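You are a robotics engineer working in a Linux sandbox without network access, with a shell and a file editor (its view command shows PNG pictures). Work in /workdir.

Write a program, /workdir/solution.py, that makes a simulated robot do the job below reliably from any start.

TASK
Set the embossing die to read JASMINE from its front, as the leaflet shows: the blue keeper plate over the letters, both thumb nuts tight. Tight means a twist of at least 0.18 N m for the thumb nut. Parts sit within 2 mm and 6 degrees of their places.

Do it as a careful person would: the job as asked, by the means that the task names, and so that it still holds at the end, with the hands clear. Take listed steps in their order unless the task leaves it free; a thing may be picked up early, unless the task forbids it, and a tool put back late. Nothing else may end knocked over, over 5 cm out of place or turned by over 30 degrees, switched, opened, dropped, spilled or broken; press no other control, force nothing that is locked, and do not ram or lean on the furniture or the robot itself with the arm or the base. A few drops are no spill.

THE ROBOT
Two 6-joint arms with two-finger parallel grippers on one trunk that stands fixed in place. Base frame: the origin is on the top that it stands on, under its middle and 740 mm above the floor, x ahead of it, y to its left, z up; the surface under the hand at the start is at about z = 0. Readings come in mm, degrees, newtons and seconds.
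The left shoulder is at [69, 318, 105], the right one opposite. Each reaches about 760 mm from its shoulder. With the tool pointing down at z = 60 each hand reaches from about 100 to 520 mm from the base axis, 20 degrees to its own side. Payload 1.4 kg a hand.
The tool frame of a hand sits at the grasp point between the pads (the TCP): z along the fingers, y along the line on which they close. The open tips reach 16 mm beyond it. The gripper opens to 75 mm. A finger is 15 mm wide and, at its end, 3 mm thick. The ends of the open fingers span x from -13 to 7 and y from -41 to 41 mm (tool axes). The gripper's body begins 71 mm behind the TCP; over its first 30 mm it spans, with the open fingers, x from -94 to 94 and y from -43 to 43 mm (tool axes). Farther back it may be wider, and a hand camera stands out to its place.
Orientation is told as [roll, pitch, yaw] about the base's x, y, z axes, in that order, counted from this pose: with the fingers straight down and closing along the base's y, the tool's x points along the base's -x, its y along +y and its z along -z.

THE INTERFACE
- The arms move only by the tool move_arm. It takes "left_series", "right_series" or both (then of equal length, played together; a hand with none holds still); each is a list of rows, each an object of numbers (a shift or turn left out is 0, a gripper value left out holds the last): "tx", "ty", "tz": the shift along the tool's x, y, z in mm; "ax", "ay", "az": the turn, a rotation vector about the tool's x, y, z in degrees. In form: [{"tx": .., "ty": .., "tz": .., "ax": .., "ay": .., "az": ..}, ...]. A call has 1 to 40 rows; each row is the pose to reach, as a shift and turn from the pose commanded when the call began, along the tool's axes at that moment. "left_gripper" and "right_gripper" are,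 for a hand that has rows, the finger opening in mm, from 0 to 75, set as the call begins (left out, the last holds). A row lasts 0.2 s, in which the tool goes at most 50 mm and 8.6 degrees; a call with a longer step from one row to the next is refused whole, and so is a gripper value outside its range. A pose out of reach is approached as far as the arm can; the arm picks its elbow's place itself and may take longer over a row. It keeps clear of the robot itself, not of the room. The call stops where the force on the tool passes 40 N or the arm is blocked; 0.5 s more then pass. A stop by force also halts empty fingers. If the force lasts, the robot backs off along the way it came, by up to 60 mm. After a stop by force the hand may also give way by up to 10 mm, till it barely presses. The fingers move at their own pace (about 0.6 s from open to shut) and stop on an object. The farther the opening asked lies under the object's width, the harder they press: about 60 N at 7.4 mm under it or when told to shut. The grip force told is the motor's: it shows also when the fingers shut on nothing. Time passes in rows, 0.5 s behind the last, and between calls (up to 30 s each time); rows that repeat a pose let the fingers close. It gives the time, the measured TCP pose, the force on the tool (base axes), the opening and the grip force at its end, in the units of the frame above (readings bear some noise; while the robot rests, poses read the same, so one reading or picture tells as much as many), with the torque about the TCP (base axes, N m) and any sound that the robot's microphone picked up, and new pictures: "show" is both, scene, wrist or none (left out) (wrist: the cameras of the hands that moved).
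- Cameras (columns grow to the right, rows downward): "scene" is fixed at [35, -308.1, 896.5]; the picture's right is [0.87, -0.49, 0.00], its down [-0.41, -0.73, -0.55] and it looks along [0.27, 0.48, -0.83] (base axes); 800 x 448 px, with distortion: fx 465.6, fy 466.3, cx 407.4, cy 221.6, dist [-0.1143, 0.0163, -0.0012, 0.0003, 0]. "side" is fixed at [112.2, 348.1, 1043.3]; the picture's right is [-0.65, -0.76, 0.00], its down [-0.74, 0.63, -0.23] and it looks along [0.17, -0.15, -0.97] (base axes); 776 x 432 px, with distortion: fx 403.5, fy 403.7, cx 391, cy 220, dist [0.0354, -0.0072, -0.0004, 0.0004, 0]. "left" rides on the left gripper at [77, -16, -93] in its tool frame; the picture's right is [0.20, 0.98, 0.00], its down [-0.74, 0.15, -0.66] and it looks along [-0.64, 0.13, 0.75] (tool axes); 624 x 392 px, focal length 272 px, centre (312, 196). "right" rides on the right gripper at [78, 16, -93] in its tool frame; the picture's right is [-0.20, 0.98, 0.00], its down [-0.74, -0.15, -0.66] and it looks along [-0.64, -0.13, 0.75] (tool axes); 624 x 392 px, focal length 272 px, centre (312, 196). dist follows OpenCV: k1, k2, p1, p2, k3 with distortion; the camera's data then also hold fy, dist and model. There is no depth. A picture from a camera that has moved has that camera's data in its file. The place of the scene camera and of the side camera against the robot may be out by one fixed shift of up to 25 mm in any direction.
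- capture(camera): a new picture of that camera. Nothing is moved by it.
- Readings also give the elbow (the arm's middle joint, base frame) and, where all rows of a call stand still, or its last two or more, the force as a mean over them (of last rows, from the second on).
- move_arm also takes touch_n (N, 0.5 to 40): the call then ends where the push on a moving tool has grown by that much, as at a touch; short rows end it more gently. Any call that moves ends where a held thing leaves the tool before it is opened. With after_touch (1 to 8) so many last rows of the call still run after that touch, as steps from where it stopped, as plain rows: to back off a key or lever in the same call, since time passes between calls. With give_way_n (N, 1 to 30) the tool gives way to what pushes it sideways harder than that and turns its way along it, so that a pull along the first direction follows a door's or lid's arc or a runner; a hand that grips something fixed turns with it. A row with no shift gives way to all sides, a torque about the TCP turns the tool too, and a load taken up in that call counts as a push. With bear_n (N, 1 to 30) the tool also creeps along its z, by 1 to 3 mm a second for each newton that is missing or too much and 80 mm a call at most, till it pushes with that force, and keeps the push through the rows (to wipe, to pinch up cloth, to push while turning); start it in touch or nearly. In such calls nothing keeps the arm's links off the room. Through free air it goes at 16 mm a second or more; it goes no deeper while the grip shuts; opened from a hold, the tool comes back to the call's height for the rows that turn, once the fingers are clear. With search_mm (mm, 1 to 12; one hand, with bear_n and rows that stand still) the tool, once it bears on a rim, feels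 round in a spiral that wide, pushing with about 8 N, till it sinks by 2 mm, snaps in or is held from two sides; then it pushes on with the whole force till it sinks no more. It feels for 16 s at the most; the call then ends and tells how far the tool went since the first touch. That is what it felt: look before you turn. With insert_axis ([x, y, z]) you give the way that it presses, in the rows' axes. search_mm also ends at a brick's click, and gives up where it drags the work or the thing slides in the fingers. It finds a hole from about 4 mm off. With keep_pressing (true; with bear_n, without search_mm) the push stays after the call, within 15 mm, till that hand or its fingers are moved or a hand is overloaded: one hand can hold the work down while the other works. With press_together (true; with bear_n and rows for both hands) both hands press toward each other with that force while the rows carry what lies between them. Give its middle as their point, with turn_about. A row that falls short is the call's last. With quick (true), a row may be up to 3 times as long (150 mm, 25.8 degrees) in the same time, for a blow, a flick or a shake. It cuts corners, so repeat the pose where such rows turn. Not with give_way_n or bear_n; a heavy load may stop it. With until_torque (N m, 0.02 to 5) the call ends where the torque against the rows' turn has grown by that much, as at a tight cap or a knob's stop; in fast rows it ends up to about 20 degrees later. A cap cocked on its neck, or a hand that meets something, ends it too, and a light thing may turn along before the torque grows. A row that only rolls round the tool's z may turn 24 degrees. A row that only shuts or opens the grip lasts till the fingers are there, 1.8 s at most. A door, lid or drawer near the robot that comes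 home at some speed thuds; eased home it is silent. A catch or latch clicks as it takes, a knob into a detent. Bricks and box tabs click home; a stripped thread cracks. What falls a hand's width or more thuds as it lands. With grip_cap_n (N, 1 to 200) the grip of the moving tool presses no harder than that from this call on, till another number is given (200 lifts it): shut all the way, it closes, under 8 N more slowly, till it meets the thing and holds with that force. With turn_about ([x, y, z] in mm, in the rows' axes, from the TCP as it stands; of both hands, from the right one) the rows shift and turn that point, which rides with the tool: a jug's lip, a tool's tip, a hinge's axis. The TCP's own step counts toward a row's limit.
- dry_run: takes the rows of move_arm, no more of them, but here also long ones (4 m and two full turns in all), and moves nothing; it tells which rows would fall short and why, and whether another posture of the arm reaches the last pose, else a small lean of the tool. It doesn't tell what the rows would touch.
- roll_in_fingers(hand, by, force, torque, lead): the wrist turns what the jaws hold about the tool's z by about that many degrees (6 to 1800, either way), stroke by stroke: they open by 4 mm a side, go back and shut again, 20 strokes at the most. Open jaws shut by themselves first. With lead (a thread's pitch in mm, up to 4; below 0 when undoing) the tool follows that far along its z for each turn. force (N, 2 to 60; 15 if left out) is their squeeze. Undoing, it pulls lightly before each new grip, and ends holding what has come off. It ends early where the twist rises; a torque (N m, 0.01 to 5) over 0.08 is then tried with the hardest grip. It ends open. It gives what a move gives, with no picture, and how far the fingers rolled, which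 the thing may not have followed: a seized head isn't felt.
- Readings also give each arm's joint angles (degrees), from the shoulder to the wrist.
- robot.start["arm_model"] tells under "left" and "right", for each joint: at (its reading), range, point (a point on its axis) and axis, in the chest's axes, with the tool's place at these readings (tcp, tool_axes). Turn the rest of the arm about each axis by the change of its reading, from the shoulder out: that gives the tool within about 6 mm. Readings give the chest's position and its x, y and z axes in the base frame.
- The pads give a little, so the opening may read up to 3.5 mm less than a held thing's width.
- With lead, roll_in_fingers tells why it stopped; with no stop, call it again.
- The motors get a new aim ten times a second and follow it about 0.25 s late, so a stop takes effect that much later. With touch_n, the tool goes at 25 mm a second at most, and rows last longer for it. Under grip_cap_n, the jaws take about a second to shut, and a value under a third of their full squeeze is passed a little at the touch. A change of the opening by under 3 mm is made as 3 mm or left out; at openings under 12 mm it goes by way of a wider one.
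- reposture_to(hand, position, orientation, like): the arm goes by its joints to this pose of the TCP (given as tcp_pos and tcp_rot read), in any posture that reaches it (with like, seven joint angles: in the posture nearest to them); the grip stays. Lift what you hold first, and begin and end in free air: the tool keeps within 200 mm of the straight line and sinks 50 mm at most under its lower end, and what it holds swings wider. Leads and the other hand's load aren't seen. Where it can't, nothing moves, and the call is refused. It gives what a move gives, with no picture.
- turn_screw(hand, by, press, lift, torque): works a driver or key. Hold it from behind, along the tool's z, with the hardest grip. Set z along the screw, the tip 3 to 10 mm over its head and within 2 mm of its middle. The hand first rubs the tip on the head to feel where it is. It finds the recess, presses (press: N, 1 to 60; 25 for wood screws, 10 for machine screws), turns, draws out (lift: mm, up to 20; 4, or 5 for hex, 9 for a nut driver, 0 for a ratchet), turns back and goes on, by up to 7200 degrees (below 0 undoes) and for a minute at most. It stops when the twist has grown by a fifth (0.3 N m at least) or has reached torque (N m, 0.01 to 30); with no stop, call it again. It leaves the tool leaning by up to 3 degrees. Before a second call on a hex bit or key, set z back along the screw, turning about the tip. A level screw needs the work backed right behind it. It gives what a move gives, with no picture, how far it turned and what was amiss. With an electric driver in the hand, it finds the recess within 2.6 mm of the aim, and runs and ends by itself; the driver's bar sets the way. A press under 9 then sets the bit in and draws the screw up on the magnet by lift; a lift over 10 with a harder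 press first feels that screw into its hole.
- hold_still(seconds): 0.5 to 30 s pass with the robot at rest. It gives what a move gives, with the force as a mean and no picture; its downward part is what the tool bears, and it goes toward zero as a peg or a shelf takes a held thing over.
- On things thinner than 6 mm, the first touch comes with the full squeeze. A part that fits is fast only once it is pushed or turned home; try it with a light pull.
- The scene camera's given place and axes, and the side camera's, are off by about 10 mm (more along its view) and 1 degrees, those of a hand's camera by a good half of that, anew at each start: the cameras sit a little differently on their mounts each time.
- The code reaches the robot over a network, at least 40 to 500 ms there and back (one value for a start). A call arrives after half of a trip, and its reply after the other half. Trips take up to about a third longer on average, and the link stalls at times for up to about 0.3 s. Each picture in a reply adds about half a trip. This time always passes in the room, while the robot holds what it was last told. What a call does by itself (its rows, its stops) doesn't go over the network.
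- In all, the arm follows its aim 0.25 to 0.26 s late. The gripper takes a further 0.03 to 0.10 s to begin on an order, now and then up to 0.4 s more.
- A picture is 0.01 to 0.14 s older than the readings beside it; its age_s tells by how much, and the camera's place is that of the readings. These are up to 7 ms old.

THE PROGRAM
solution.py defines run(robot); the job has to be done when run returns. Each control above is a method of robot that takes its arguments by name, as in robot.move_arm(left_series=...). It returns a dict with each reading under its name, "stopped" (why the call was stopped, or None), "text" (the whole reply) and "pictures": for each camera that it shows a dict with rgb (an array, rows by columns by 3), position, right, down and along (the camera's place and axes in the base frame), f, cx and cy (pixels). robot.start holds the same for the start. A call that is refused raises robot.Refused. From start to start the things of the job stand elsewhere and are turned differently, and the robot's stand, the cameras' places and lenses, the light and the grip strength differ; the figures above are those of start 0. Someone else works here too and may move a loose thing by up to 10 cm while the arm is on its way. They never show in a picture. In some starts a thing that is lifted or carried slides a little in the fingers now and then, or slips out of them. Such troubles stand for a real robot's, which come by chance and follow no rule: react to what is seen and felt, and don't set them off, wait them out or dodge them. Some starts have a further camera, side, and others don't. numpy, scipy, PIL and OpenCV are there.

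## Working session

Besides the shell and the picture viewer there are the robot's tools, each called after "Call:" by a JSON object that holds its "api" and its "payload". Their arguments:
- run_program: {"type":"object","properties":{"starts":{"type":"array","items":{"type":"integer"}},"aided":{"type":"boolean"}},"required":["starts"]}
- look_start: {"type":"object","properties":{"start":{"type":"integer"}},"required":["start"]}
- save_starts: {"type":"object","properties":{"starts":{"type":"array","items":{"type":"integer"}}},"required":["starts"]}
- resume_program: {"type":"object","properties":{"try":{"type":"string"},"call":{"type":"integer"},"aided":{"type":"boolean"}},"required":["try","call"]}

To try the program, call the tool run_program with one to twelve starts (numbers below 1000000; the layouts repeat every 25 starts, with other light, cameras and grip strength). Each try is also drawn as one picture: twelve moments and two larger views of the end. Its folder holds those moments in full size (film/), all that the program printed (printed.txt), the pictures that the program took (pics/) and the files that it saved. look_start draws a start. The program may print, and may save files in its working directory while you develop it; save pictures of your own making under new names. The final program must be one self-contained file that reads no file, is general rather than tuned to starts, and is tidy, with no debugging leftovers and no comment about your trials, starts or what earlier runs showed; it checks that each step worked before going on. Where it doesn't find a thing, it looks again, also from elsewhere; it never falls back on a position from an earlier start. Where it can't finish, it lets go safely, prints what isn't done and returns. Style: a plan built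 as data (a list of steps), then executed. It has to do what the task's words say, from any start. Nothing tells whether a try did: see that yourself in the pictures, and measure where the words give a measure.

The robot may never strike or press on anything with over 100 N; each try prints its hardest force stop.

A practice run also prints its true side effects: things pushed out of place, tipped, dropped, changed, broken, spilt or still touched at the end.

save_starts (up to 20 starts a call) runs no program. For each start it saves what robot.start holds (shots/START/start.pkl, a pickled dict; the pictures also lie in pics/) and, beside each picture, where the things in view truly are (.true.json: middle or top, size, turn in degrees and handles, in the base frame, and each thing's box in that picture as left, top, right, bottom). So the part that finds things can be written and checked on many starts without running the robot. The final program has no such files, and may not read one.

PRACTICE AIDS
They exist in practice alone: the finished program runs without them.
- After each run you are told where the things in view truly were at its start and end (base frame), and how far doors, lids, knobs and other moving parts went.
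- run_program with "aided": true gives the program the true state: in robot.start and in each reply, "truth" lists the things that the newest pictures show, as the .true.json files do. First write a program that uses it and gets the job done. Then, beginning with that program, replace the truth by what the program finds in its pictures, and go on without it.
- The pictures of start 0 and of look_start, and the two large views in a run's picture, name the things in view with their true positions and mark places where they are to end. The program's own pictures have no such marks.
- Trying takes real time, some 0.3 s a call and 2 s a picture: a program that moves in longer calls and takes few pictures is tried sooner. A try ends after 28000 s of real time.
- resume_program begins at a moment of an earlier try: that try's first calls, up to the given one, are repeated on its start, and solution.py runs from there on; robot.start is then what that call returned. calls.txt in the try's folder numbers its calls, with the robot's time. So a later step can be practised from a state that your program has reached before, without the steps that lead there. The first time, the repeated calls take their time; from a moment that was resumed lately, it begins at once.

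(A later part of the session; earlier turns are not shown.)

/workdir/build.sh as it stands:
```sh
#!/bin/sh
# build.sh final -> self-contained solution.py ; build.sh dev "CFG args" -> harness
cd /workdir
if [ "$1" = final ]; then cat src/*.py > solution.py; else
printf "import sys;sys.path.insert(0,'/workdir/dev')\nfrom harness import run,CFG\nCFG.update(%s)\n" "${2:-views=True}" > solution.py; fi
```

View /workdir/dev/m.png

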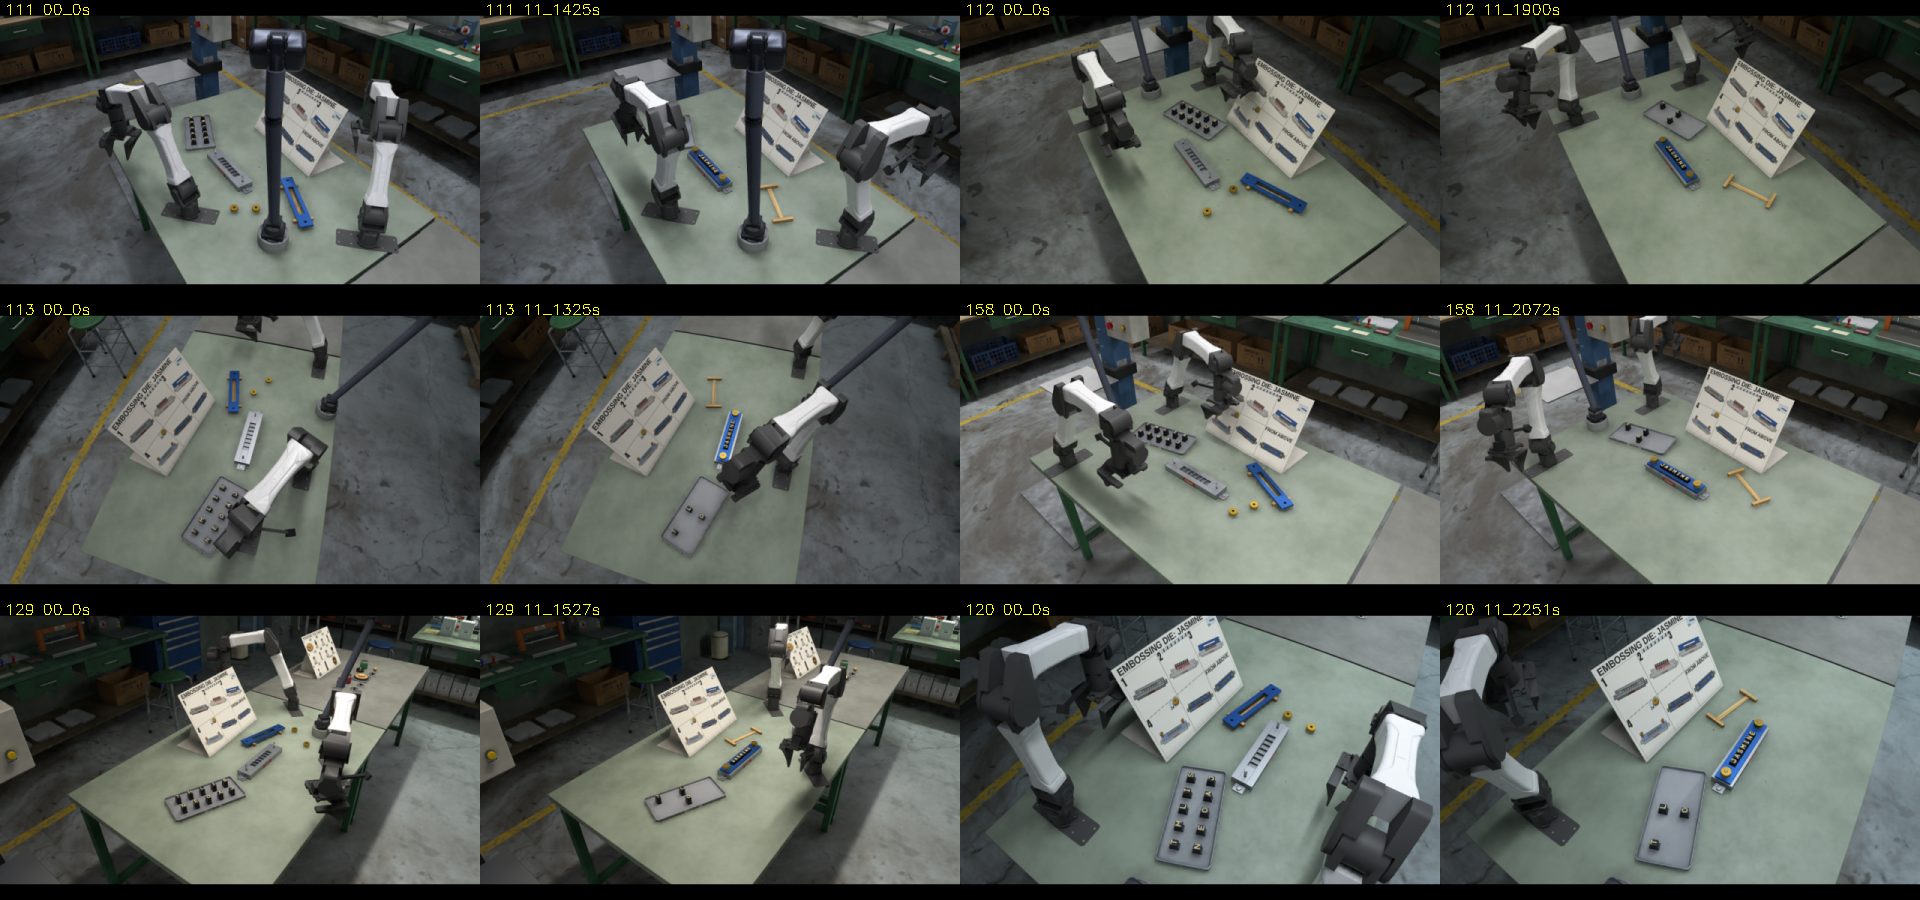

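View /workdir/runs/063_start111/film.png

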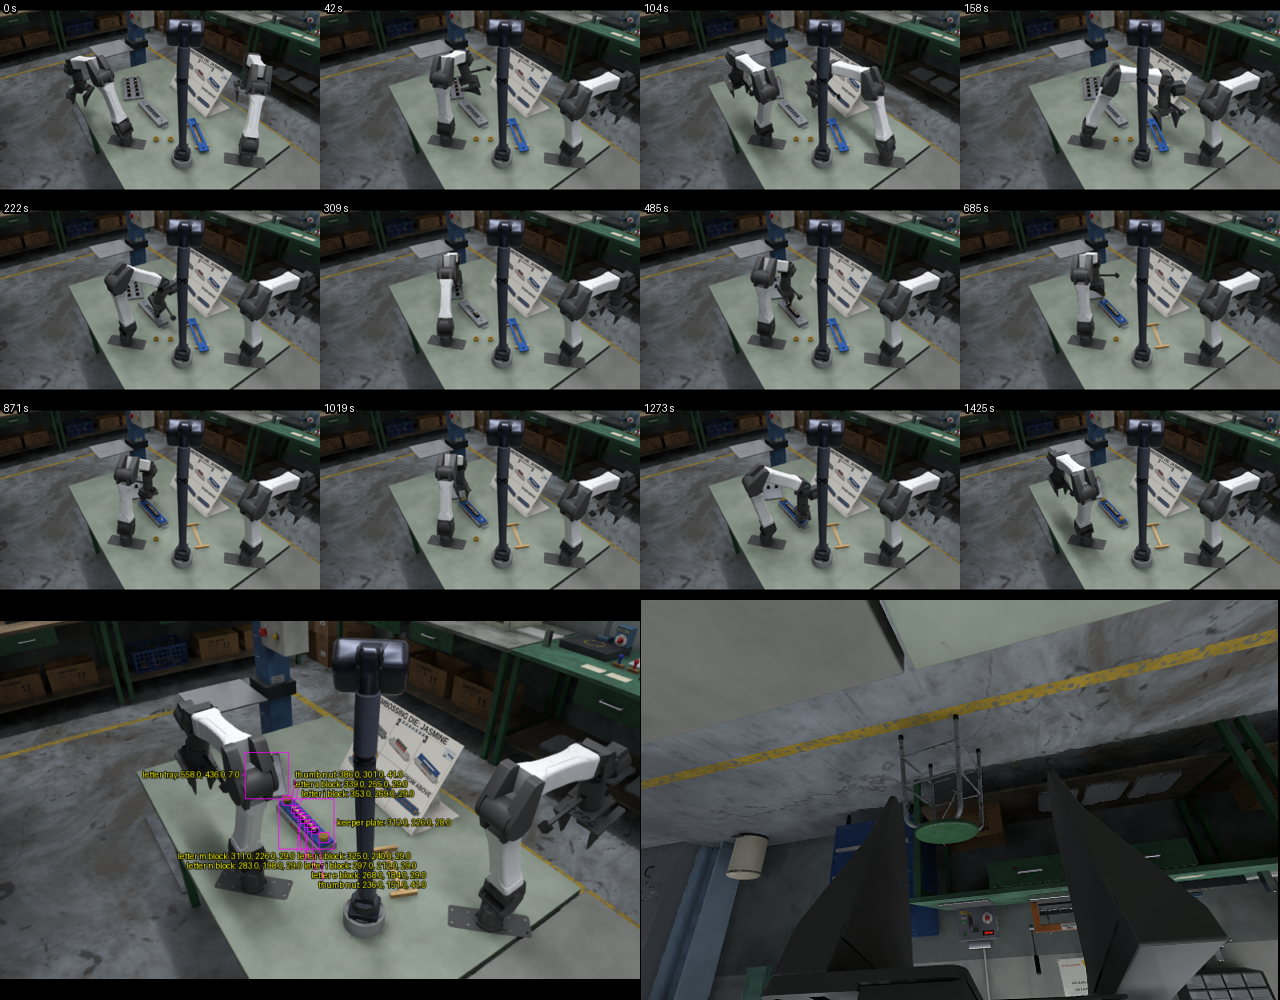

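Call:
{"api": "run_program", "payload": {"starts": [114,115,166,169,153,126]}}

```text
start 114: the program ran to its end; ended at 1407 s after 582 calls; force stops 0; side effects: none; picture: runs/064_start114/film.png
truly, at the start (base frame, mm): letter j block middle [410.0, 460.0, 19.0], turned -85.0 degrees; letter a block middle [406.0, 508.0, 19.0], turned -85.0 degrees; letter s block middle [466.0, 465.0, 19.0], turned -85.0 degrees; letter m block middle [453.0, 608.0, 19.0], turned -85.0 degrees; letter i block middle [461.0, 513.0, 19.0], turned -85.0 degrees; letter n block middle [393.0, 651.0, 19.0], turned -85.0 degrees; letter e block middle [397.0, 604.0, 19.0], turned -85.0 degrees; keeper plate middle [451.0, -24.0, 18.0], turned -78.0 degrees; thumb nut middle [184.0, 47.0, 9.0], turned -89.0 degrees; thumb nut middle [351.0, -45.0, 9.0], turned -101.0 degrees; letter o block middle [401.0, 556.0, 19.0], turned -85.0 degrees; letter tray middle [429.0, 558.0, 7.0], turned -85.0 degrees; letter t block middle [449.0, 656.0, 19.0], turned -85.0 degrees; letter l block middle [457.0, 561.0, 19.0], turned -85.0 degrees; plate rest middle [451.0, -24.0, 7.0], turned -78.0 degrees
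truly, at the end (base frame, mm): letter j block middle [310.0, 290.0, 29.0], turned -91.0 degrees; letter a block middle [310.0, 270.0, 29.0], turned -91.0 degrees; letter s block middle [310.0, 250.0, 29.0], turned -91.0 degrees; letter m block middle [310.0, 230.0, 29.0], turned -90.0 degrees; letter i block middle [310.0, 210.0, 29.0], turned -91.0 degrees; letter n block middle [310.0, 190.0, 29.0], turned -91.0 degrees; letter e block middle [310.0, 170.0, 29.0], turned -91.0 degrees; keeper plate middle [311.0, 229.0, 28.0], turned -90.0 degrees; thumb nut middle [310.0, 336.0, 41.0], turned -40.0 degrees; thumb nut middle [310.0, 124.0, 41.0], turned -106.0 degrees; letter o block middle [401.0, 556.0, 19.0], turned -85.0 degrees; letter tray middle [429.0, 558.0, 7.0], turned -85.0 degrees; letter l block middle [457.0, 561.0, 19.0], turned -85.0 degrees; letter t block middle [449.0, 656.0, 19.0], turned -85.0 degrees; inner lid middle [270.0, -800.0, 8.0], turned -90.0 degrees
done: find the die and its front
done: find the letters, the plate and the nuts
done: fetch the far parts
done: set the letter E
done: set the letter N
done: set the letter I
done: set the letter M
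done: set the letter S
done: set the letter A
done: set the letter J
done: check the word
done: lay the keeper plate
the nut bears a twist of 0.38 N m
done: fasten nut 1
the nut bears a twist of 0.37 N m
done: fasten nut 2
done: clear the hands

start 115: the program ran to its end; ended at 1785 s after 599 calls; force stops 0; side effects: none; picture: runs/064_start115/film.png
truly, at the start (base frame, mm): letter j block middle [344.0, 99.0, 19.0], turned 16.0 degrees; letter a block middle [298.0, 86.0, 19.0], turned 16.0 degrees; letter s block middle [329.0, 153.0, 19.0], turned 16.0 degrees; letter m block middle [190.0, 113.0, 19.0], turned 16.0 degrees; letter i block middle [282.0, 140.0, 19.0], turned 16.0 degrees; letter n block middle [159.0, 46.0, 19.0], turned 16.0 degrees; letter e block middle [205.0, 60.0, 19.0], turned 16.0 degrees; keeper plate middle [698.0, 144.0, 18.0], turned 18.0 degrees; thumb nut middle [651.0, -105.0, 9.0], turned -131.0 degrees; thumb nut middle [671.0, -41.0, 9.0], turned 47.0 degrees; leaflet middle [403.0, 357.0, 133.0], turned -7.0 degrees; letter l block middle [236.0, 126.0, 19.0], turned 16.0 degrees; letter tray middle [244.0, 100.0, 7.0], turned 16.0 degrees; letter o block middle [251.0, 73.0, 19.0], turned 16.0 degrees; letter t block middle [144.0, 100.0, 19.0], turned 16.0 degrees; plate rest middle [698.0, 144.0, 7.0], turned 18.0 degrees
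truly, at the end (base frame, mm): letter j block middle [410.0, 10.0, 29.0], turned 0.0 degrees; letter a block middle [430.0, 10.0, 29.0], turned 0.0 degrees; letter s block middle [450.0, 10.0, 29.0], turned 0.0 degrees; letter m block middle [470.0, 10.0, 29.0], turned 1.0 degrees; letter i block middle [490.0, 10.0, 29.0], turned 1.0 degrees; letter n block middle [510.0, 10.0, 29.0], turned 1.0 degrees; letter e block middle [530.0, 10.0, 29.0], turned 1.0 degrees; keeper plate middle [470.0, 11.0, 28.0], turned 0.0 degrees; thumb nut middle [576.0, 10.0, 41.0], turned -135.0 degrees; thumb nut middle [364.0, 10.0, 41.0], turned 76.0 degrees; leaflet middle [403.0, 357.0, 133.0], turned -7.0 degrees
done: find the die and its front
done: find the letters, the plate and the nuts
done: fetch the far parts
done: set the letter J
done: set the letter A
done: set the letter S
done: set the letter M
done: set the letter I
done: set the letter N
done: set the letter E
done: check the word
done: lay the keeper plate
the nut bears a twist of 0.45 N m
done: fasten nut 1
the nut bears a twist of 0.37 N m
done: fasten nut 2
done: clear the hands

start 166: the program ran to its end; ended at 1328 s after 534 calls; force stops 0; side effects: none; picture: runs/064_start166/film.png
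truly, at the start (base frame, mm): letter j block middle [361.0, 297.0, 19.0], turned -145.0 degrees; letter a block middle [401.0, 324.0, 19.0], turned -145.0 degrees; letter s block middle [393.0, 251.0, 19.0], turned -145.0 degrees; letter m block middle [512.0, 332.0, 19.0], turned -145.0 degrees; letter i block middle [433.0, 278.0, 19.0], turned -145.0 degrees; letter n block middle [520.0, 406.0, 19.0], turned -145.0 degrees; letter e block middle [480.0, 378.0, 19.0], turned -145.0 degrees; keeper plate middle [16.0, -133.0, 18.0], turned -137.0 degrees; thumb nut middle [41.0, 153.0, 9.0], turned -92.0 degrees; thumb nut middle [-135.0, 9.0, 9.0], turned -51.0 degrees; letter o block middle [441.0, 351.0, 19.0], turned -145.0 degrees; letter l block middle [472.0, 305.0, 19.0], turned -145.0 degrees; letter tray middle [456.0, 328.0, 7.0], turned -145.0 degrees; letter t block middle [551.0, 360.0, 19.0], turned -145.0 degrees; leaflet middle [444.0, 7.0, 133.0], turned -137.0 degrees; plate rest middle [16.0, -133.0, 7.0], turned -137.0 degrees
truly, at the end (base frame, mm): letter j block middle [212.0, 198.0, 29.0], turned -135.0 degrees; letter a block middle [198.0, 183.0, 29.0], turned -135.0 degrees; letter s block middle [184.0, 170.0, 29.0], turned -135.0 degrees; letter m block middle [170.0, 155.0, 29.0], turned -135.0 degrees; letter i block middle [156.0, 141.0, 29.0], turned -135.0 degrees; letter n block middle [141.0, 128.0, 29.0], turned -136.0 degrees; letter e block middle [127.0, 113.0, 29.0], turned -135.0 degrees; keeper plate middle [170.0, 156.0, 28.0], turned -135.0 degrees; thumb nut middle [245.0, 231.0, 41.0], turned 2.0 degrees; thumb nut middle [95.0, 81.0, 41.0], turned -93.0 degrees; letter o block middle [441.0, 351.0, 19.0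], turned -145.0 degrees; letter tray middle [456.0, 328.0, 7.0], turned -145.0 degrees; letter l block middle [472.0, 305.0, 19.0], turned -145.0 degrees; letter t block middle [551.0, 360.0, 19.0], turned -145.0 degrees; plate rest middle [16.0, -133.0, 7.0], turned -137.0 degrees
done: find the die and its front
done: find the letters, the plate and the nuts
done: fetch the far parts
done: set the letter E
done: set the letter N
done: set the letter I
done: set the letter M
done: set the letter S
done: set the letter A
done: set the letter J
done: check the word
trouble with 'lay the keeper plate': the left arm falls short
done: lay the keeper plate
the nut bears a twist of 0.42 N m
done: fasten nut 1
the nut bears a twist of 0.38 N m
done: fasten nut 2
done: clear the hands

start 169: the program ran to its end; ended at 840 s after 289 calls; force stops 0; side effects: none; picture: runs/064_start169/film.png
truly, at the start (base frame, mm): letter j block middle [495.0, 373.0, 19.0], turned -154.0 degrees; letter a block middle [539.0, 394.0, 19.0], turned -154.0 degrees; letter s block middle [520.0, 322.0, 19.0], turned -154.0 degrees; letter m block middle [649.0, 385.0, 19.0], turned -154.0 degrees; letter i block middle [563.0, 343.0, 19.0], turned -154.0 degrees; letter n block middle [668.0, 456.0, 19.0], turned -154.0 degrees; letter e block middle [625.0, 435.0, 19.0], turned -154.0 degrees; keeper plate middle [202.0, -40.0, 18.0], turned -130.0 degrees; thumb nut middle [131.0, 168.0, 9.0], turned -160.0 degrees; thumb nut middle [101.0, 30.0, 9.0], turned -112.0 degrees; leaflet middle [503.0, -41.0, 133.0], turned -139.0 degrees; plate rest middle [202.0, -40.0, 7.0], turned -130.0 degrees
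truly, at the end (base frame, mm): letter j block middle [354.0, 269.0, 29.0], turned -135.0 degrees; letter a block middle [339.0, 255.0, 29.0], turned -136.0 degrees; letter s block middle [325.0, 240.0, 29.0], turned -136.0 degrees; letter m block middle [312.0, 226.0, 29.0], turned -135.0 degrees; letter i block middle [297.0, 212.0, 29.0], turned -136.0 degrees; letter n block middle [283.0, 197.0, 29.0], turned -135.0 degrees; letter e block middle [269.0, 184.0, 29.0], turned -136.0 degrees; keeper plate middle [311.0, 227.0, 28.0], turned -135.0 degrees; thumb nut middle [131.0, 168.0, 9.0], turned -160.0 degrees; thumb nut middle [101.0, 30.0, 9.0], turned -112.0 degrees; letter o block middle [582.0, 414.0, 19.0], turned -154.0 degrees; letter tray middle [594.0, 389.0, 7.0], turned -154.0 degrees; letter l block middle [606.0, 364.0, 19.0], turned -154.0 degrees
done: find the die and its front
done: find the letters, the plate and the nuts
done: fetch the far parts
done: set the letter E
done: set the letter N
done: set the letter I
done: set the letter M
done: set the letter S
done: set the letter A
done: set the letter J
done: check the word
done: lay the keeper plate
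trouble with 'fasten nut 1': the nut is out of reach
trouble with 'fasten nut 1': the nut is out of reach
trouble with 'fasten nut 1': the nut is out of reach
trouble with 'fasten nut 1': the nut is out of reach
trouble with 'fasten nut 1': the nut is out of reach
trouble with 'fasten nut 1': the nut is out of reach
done: clear the hands
NOT DONE: fasten nut 1; fasten nut 2

start 153: the program ran to its end; ended at 2299 s after 777 calls; force stops 0; side effects: none; picture: runs/064_start153/film.png
truly, at the start (base frame, mm): letter j block middle [368.0, 95.0, 19.0], turned 25.0 degrees; letter a block middle [325.0, 75.0, 19.0], turned 25.0 degrees; letter s block middle [345.0, 146.0, 19.0], turned 25.0 degrees; letter m block middle [214.0, 85.0, 19.0], turned 25.0 degrees; letter i block middle [301.0, 126.0, 19.0], turned 25.0 degrees; letter n block middle [194.0, 14.0, 19.0], turned 25.0 degrees; letter e block middle [238.0, 34.0, 19.0], turned 25.0 degrees; keeper plate middle [748.0, 125.0, 18.0], turned 31.0 degrees; thumb nut middle [592.0, 88.0, 9.0], turned 104.0 degrees; thumb nut middle [774.0, -104.0, 9.0], turned 26.0 degrees; leaflet middle [555.0, 333.0, 133.0], turned -1.0 degrees; letter l block middle [258.0, 105.0, 19.0], turned 25.0 degrees; letter tray middle [270.0, 80.0, 7.0], turned 25.0 degrees; letter o block middle [281.0, 54.0, 19.0], turned 25.0 degrees; letter t block middle [171.0, 65.0, 19.0], turned 25.0 degrees; plate rest middle [748.0, 125.0, 7.0], turned 31.0 degrees
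truly, at the end (base frame, mm): letter j block middle [460.0, -40.0, 29.0], turned 1.0 degrees; letter a block middle [480.0, -40.0, 29.0], turned 0.0 degrees; letter s block middle [500.0, -40.0, 29.0], turned 1.0 degrees; letter m block middle [520.0, -40.0, 29.0], turned 0.0 degrees; letter i block middle [540.0, -40.0, 29.0], turned 1.0 degrees; letter n block middle [560.0, -40.0, 29.0], turned 1.0 degrees; letter e block middle [580.0, -40.0, 29.0], turned 1.0 degrees; keeper plate middle [519.0, -40.0, 28.0], turned 0.0 degrees; thumb nut middle [626.0, -40.0, 41.0], turned 56.0 degrees; thumb nut middle [414.0, -40.0, 41.0], turned 48.0 degrees; leaflet middle [555.0, 333.0, 133.0], turned -1.0 degrees; letter l block middle [258.0, 105.0, 19.0], turned 25.0 degrees
done: find the die and its front
done: find the letters, the plate and the nuts
done: fetch the far parts
done: set the letter E
done: set the letter N
done: set the letter I
done: set the letter M
done: set the letter S
done: set the letter A
done: set the letter J
done: check the word
done: lay the keeper plate
the nut bears a twist of 0.42 N m
done: fasten nut 1
the nut bears a twist of 0.40 N m
done: fasten nut 2
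done: clear the hands

start 126: the program ran to its end; ended at 2756 s after 1154 calls; force stops 0; side effects: none; picture: runs/064_start126/film.png
truly, at the start (base frame, mm): letter j block middle [282.0, 100.0, 19.0], turned 0.0 degrees; letter a block middle [234.0, 100.0, 19.0], turned 0.0 degrees; letter s block middle [281.0, 156.0, 19.0], turned 0.0 degrees; letter m block middle [137.0, 155.0, 19.0], turned 0.0 degrees; letter i block middle [233.0, 156.0, 19.0], turned 0.0 degrees; letter n block middle [90.0, 99.0, 19.0], turned 0.0 degrees; letter e block middle [138.0, 99.0, 19.0], turned 0.0 degrees; keeper plate middle [712.0, 175.0, 18.0], turned -7.0 degrees; thumb nut middle [643.0, 58.0, 9.0], turned 109.0 degrees; thumb nut middle [765.0, -102.0, 9.0], turned 8.0 degrees; leaflet middle [470.0, 371.0, 133.0], turned 2.0 degrees; letter l block middle [185.0, 155.0, 19.0], turned 0.0 degrees; letter tray middle [186.0, 127.0, 7.0], turned 0.0 degrees; letter o block middle [186.0, 99.0, 19.0], turned 0.0 degrees; letter t block middle [89.0, 155.0, 19.0], turned 0.0 degrees; plate rest middle [712.0, 175.0, 7.0], turned -7.0 degrees
truly, at the end (base frame, mm): letter j block middle [410.0, 10.0, 29.0], turned 0.0 degrees; letter a block middle [430.0, 10.0, 29.0], turned 0.0 degrees; letter s block middle [450.0, 10.0, 29.0], turned 0.0 degrees; letter m block middle [470.0, 10.0, 29.0], turned 0.0 degrees; letter i block middle [490.0, 10.0, 29.0], turned 0.0 degrees; letter n block middle [510.0, 10.0, 29.0], turned 0.0 degrees; letter e block middle [530.0, 10.0, 29.0], turned 0.0 degrees; keeper plate middle [469.0, 10.0, 28.0], turned 0.0 degrees; thumb nut middle [-48.0, 468.0, 14.0], turned 29.0 degrees; thumb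 nut middle [364.0, 10.0, 41.0], turned 56.0 degrees; leaflet middle [470.0, 371.0, 133.0], turned 2.0 degrees; letter l block middle [185.0, 155.0, 19.0], turned 0.0 degrees; letter t block middle [89.0, 155.0, 19.0], turned 0.0 degrees; letter tray middle [186.0, 127.0, 7.0], turned 0.0 degrees
done: find the die and its front
done: find the letters, the plate and the nuts
done: fetch the far parts
done: set the letter J
done: set the letter A
done: set the letter S
done: set the letter M
done: set the letter I
done: set the letter N
done: set the letter E
done: check the word
done: lay the keeper plate
the nut bears a twist of 0.40 N m
done: fasten nut 1
trouble with 'fasten nut 2': the left arm was stopped: stopped in row 9 (left hand): the held thing left the tool; the commanded pose is now the measured one
trouble with 'fasten nut 2': the nut cannot be picked up
trouble with 'fasten nut 2': the nut cannot be picked up
trouble with 'fasten nut 2': the left arm was stopped: stopped in row 6 (left hand): the held thing left the tool; the commanded pose is now the measured one
trouble with 'fasten nut 2': the nut cannot be picked up
trouble with 'fasten nut 2': the nut cannot be picked up
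done: clear the hands
NOT DONE: fasten nut 2
```

```bash
cd /workdir; ./build.sh dev "views=True"; ls runs/064_start126/pics | grep png | tail -150 | tr '\n' ' ' | sed 's/.png//g' | cut -c1-1800
```

```text
189_left 194_left 197_left 205_left 209_left 214_left 218_left 226_left 229_left 233_left 238_left 241_left 249_left 252_left 256_left 261_left 269_left 273_left 278_left 282_left 285_left 293_left 296_left 301_right 305_right 307_right 309_right 313_right 318_right 321_right 327_right 332_right 335_right 343_right 344_right 349_right 351_right 355_right 359_right 368_left 392_left 415_left 483_left 523_left 526_left 530_left 533_left 536_left 539_left 542_left 557_left 559_left 564_left 573_left 575_left 578_left 583_left 586_left 595_left 597_left 603_left 611_left 613_left 616_left 618_left 620_left 628_left 630_left 635_left 638_left 646_left 648_left 653_left 661_left 663_left 668_left 676_left 679_left 683_left 691_left 693_left 698_left 700_left 708_left 710_left 715_left 718_left 721_left 731_left 733_left 738_left 740_left 743_left 751_left 753_left 756_left 764_left 767_left 772_left 775_left 779_left 787_left 789_left 793_left 795_left 803_left 805_left 810_left 819_left 821_left 826_left 829_left 832_left 840_left 842_left 847_left 855_left 857_left 862_left 871_left 873_left 877_left 879_left 888_left 890_left 894_left 896_left 898_left 906_left 908_left 912_left 921_left 923_left 928_left 931_left 939_left 941_left 945_left 947_left 955_left 957_left 960_left 963_left 967_left 976_left 978_left 983_left 991_left 993_left 998_left 
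```

View /workdir/runs/064_start126/film.png

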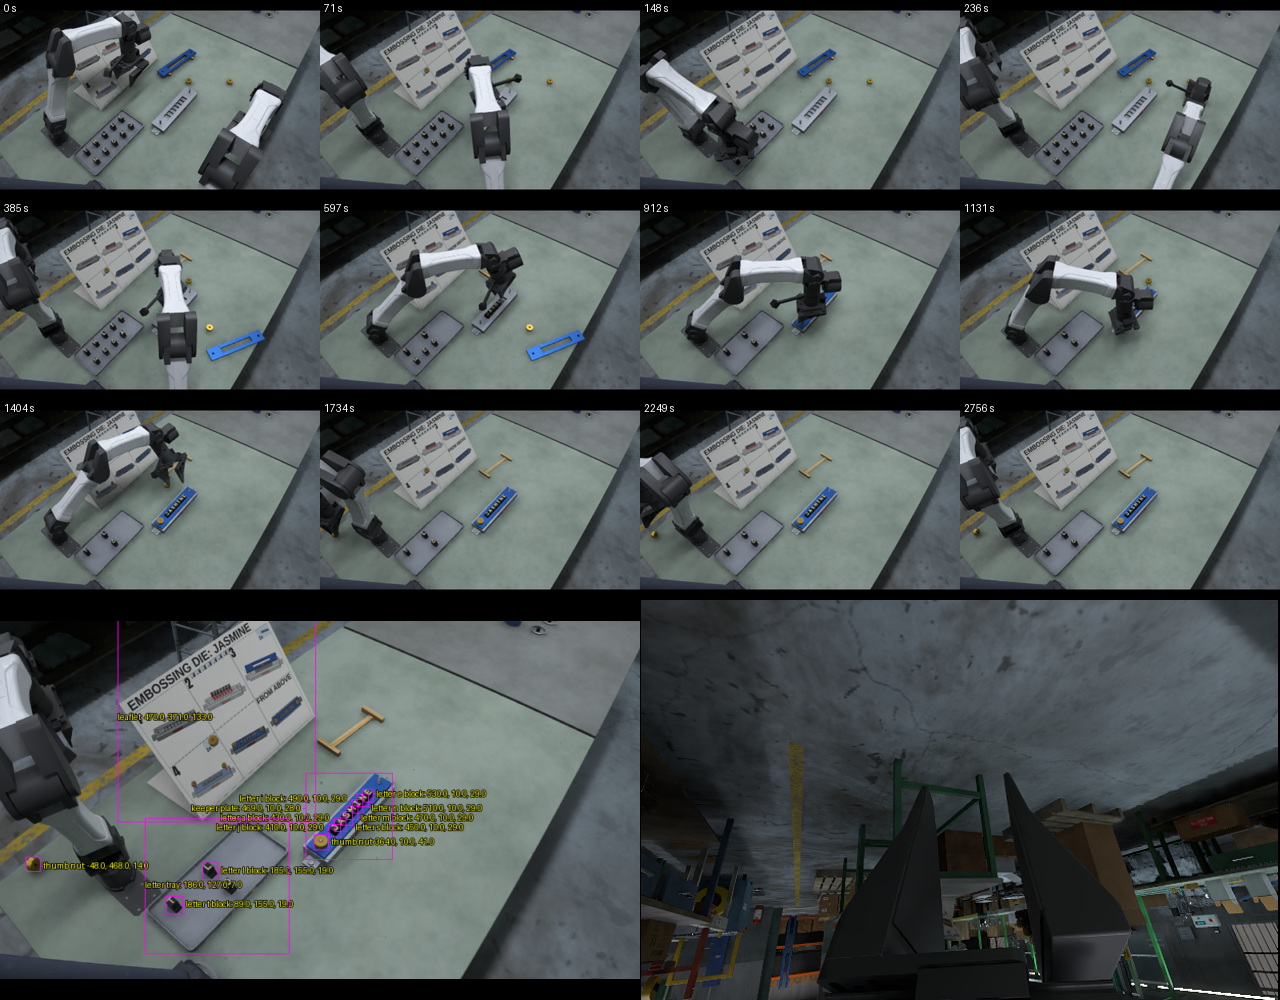

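View /workdir/runs/064_start169/film.png

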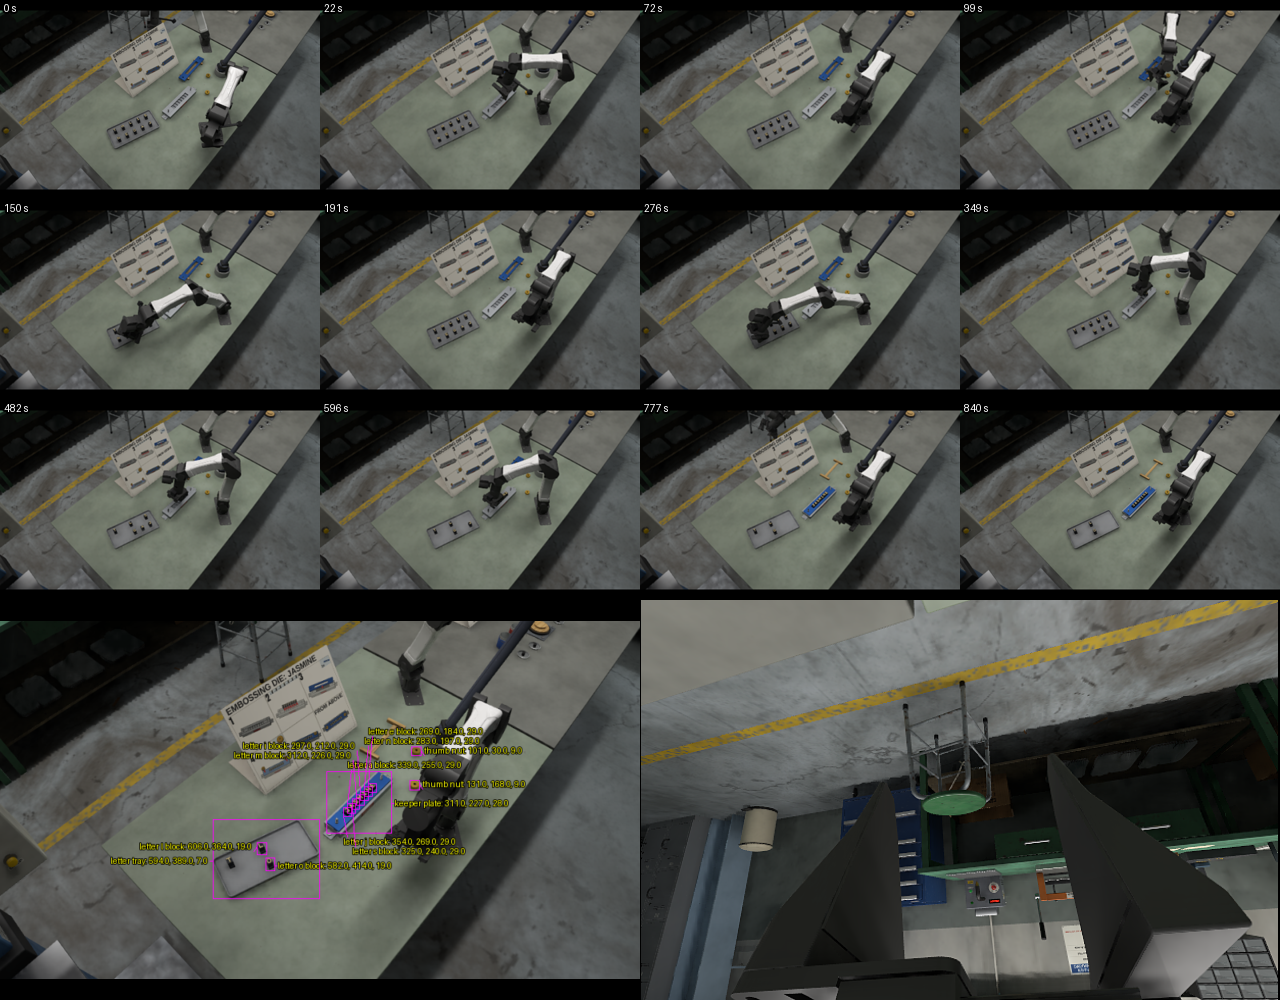

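```bash
cd /workdir && wc -l src/*.py && ls runs | tail -20
```

```text
     7 src/00_head.py
    93 src/10_geo.py
    44 src/20_arm.py
   125 src/30_view.py
   144 src/32_edges.py
   160 src/34_shapes.py
    36 src/35_patterns.py
    51 src/36_fingers.py
   135 src/40_room.py
   368 src/50_hand.py
   110 src/60_grasp.py
    94 src/65_fallen.py
   407 src/70_bench.py
   512 src/80_job.py
   160 src/90_plan.py
  2446 total
058_start128
058_start133
058_start140
058_start142
059_start133
060_start133
061_start133
062_start133
063_start111
063_start112
063_start113
063_start120
063_start129
063_start158
064_start114
064_start115
064_start126
064_start153
064_start166
064_start169
```

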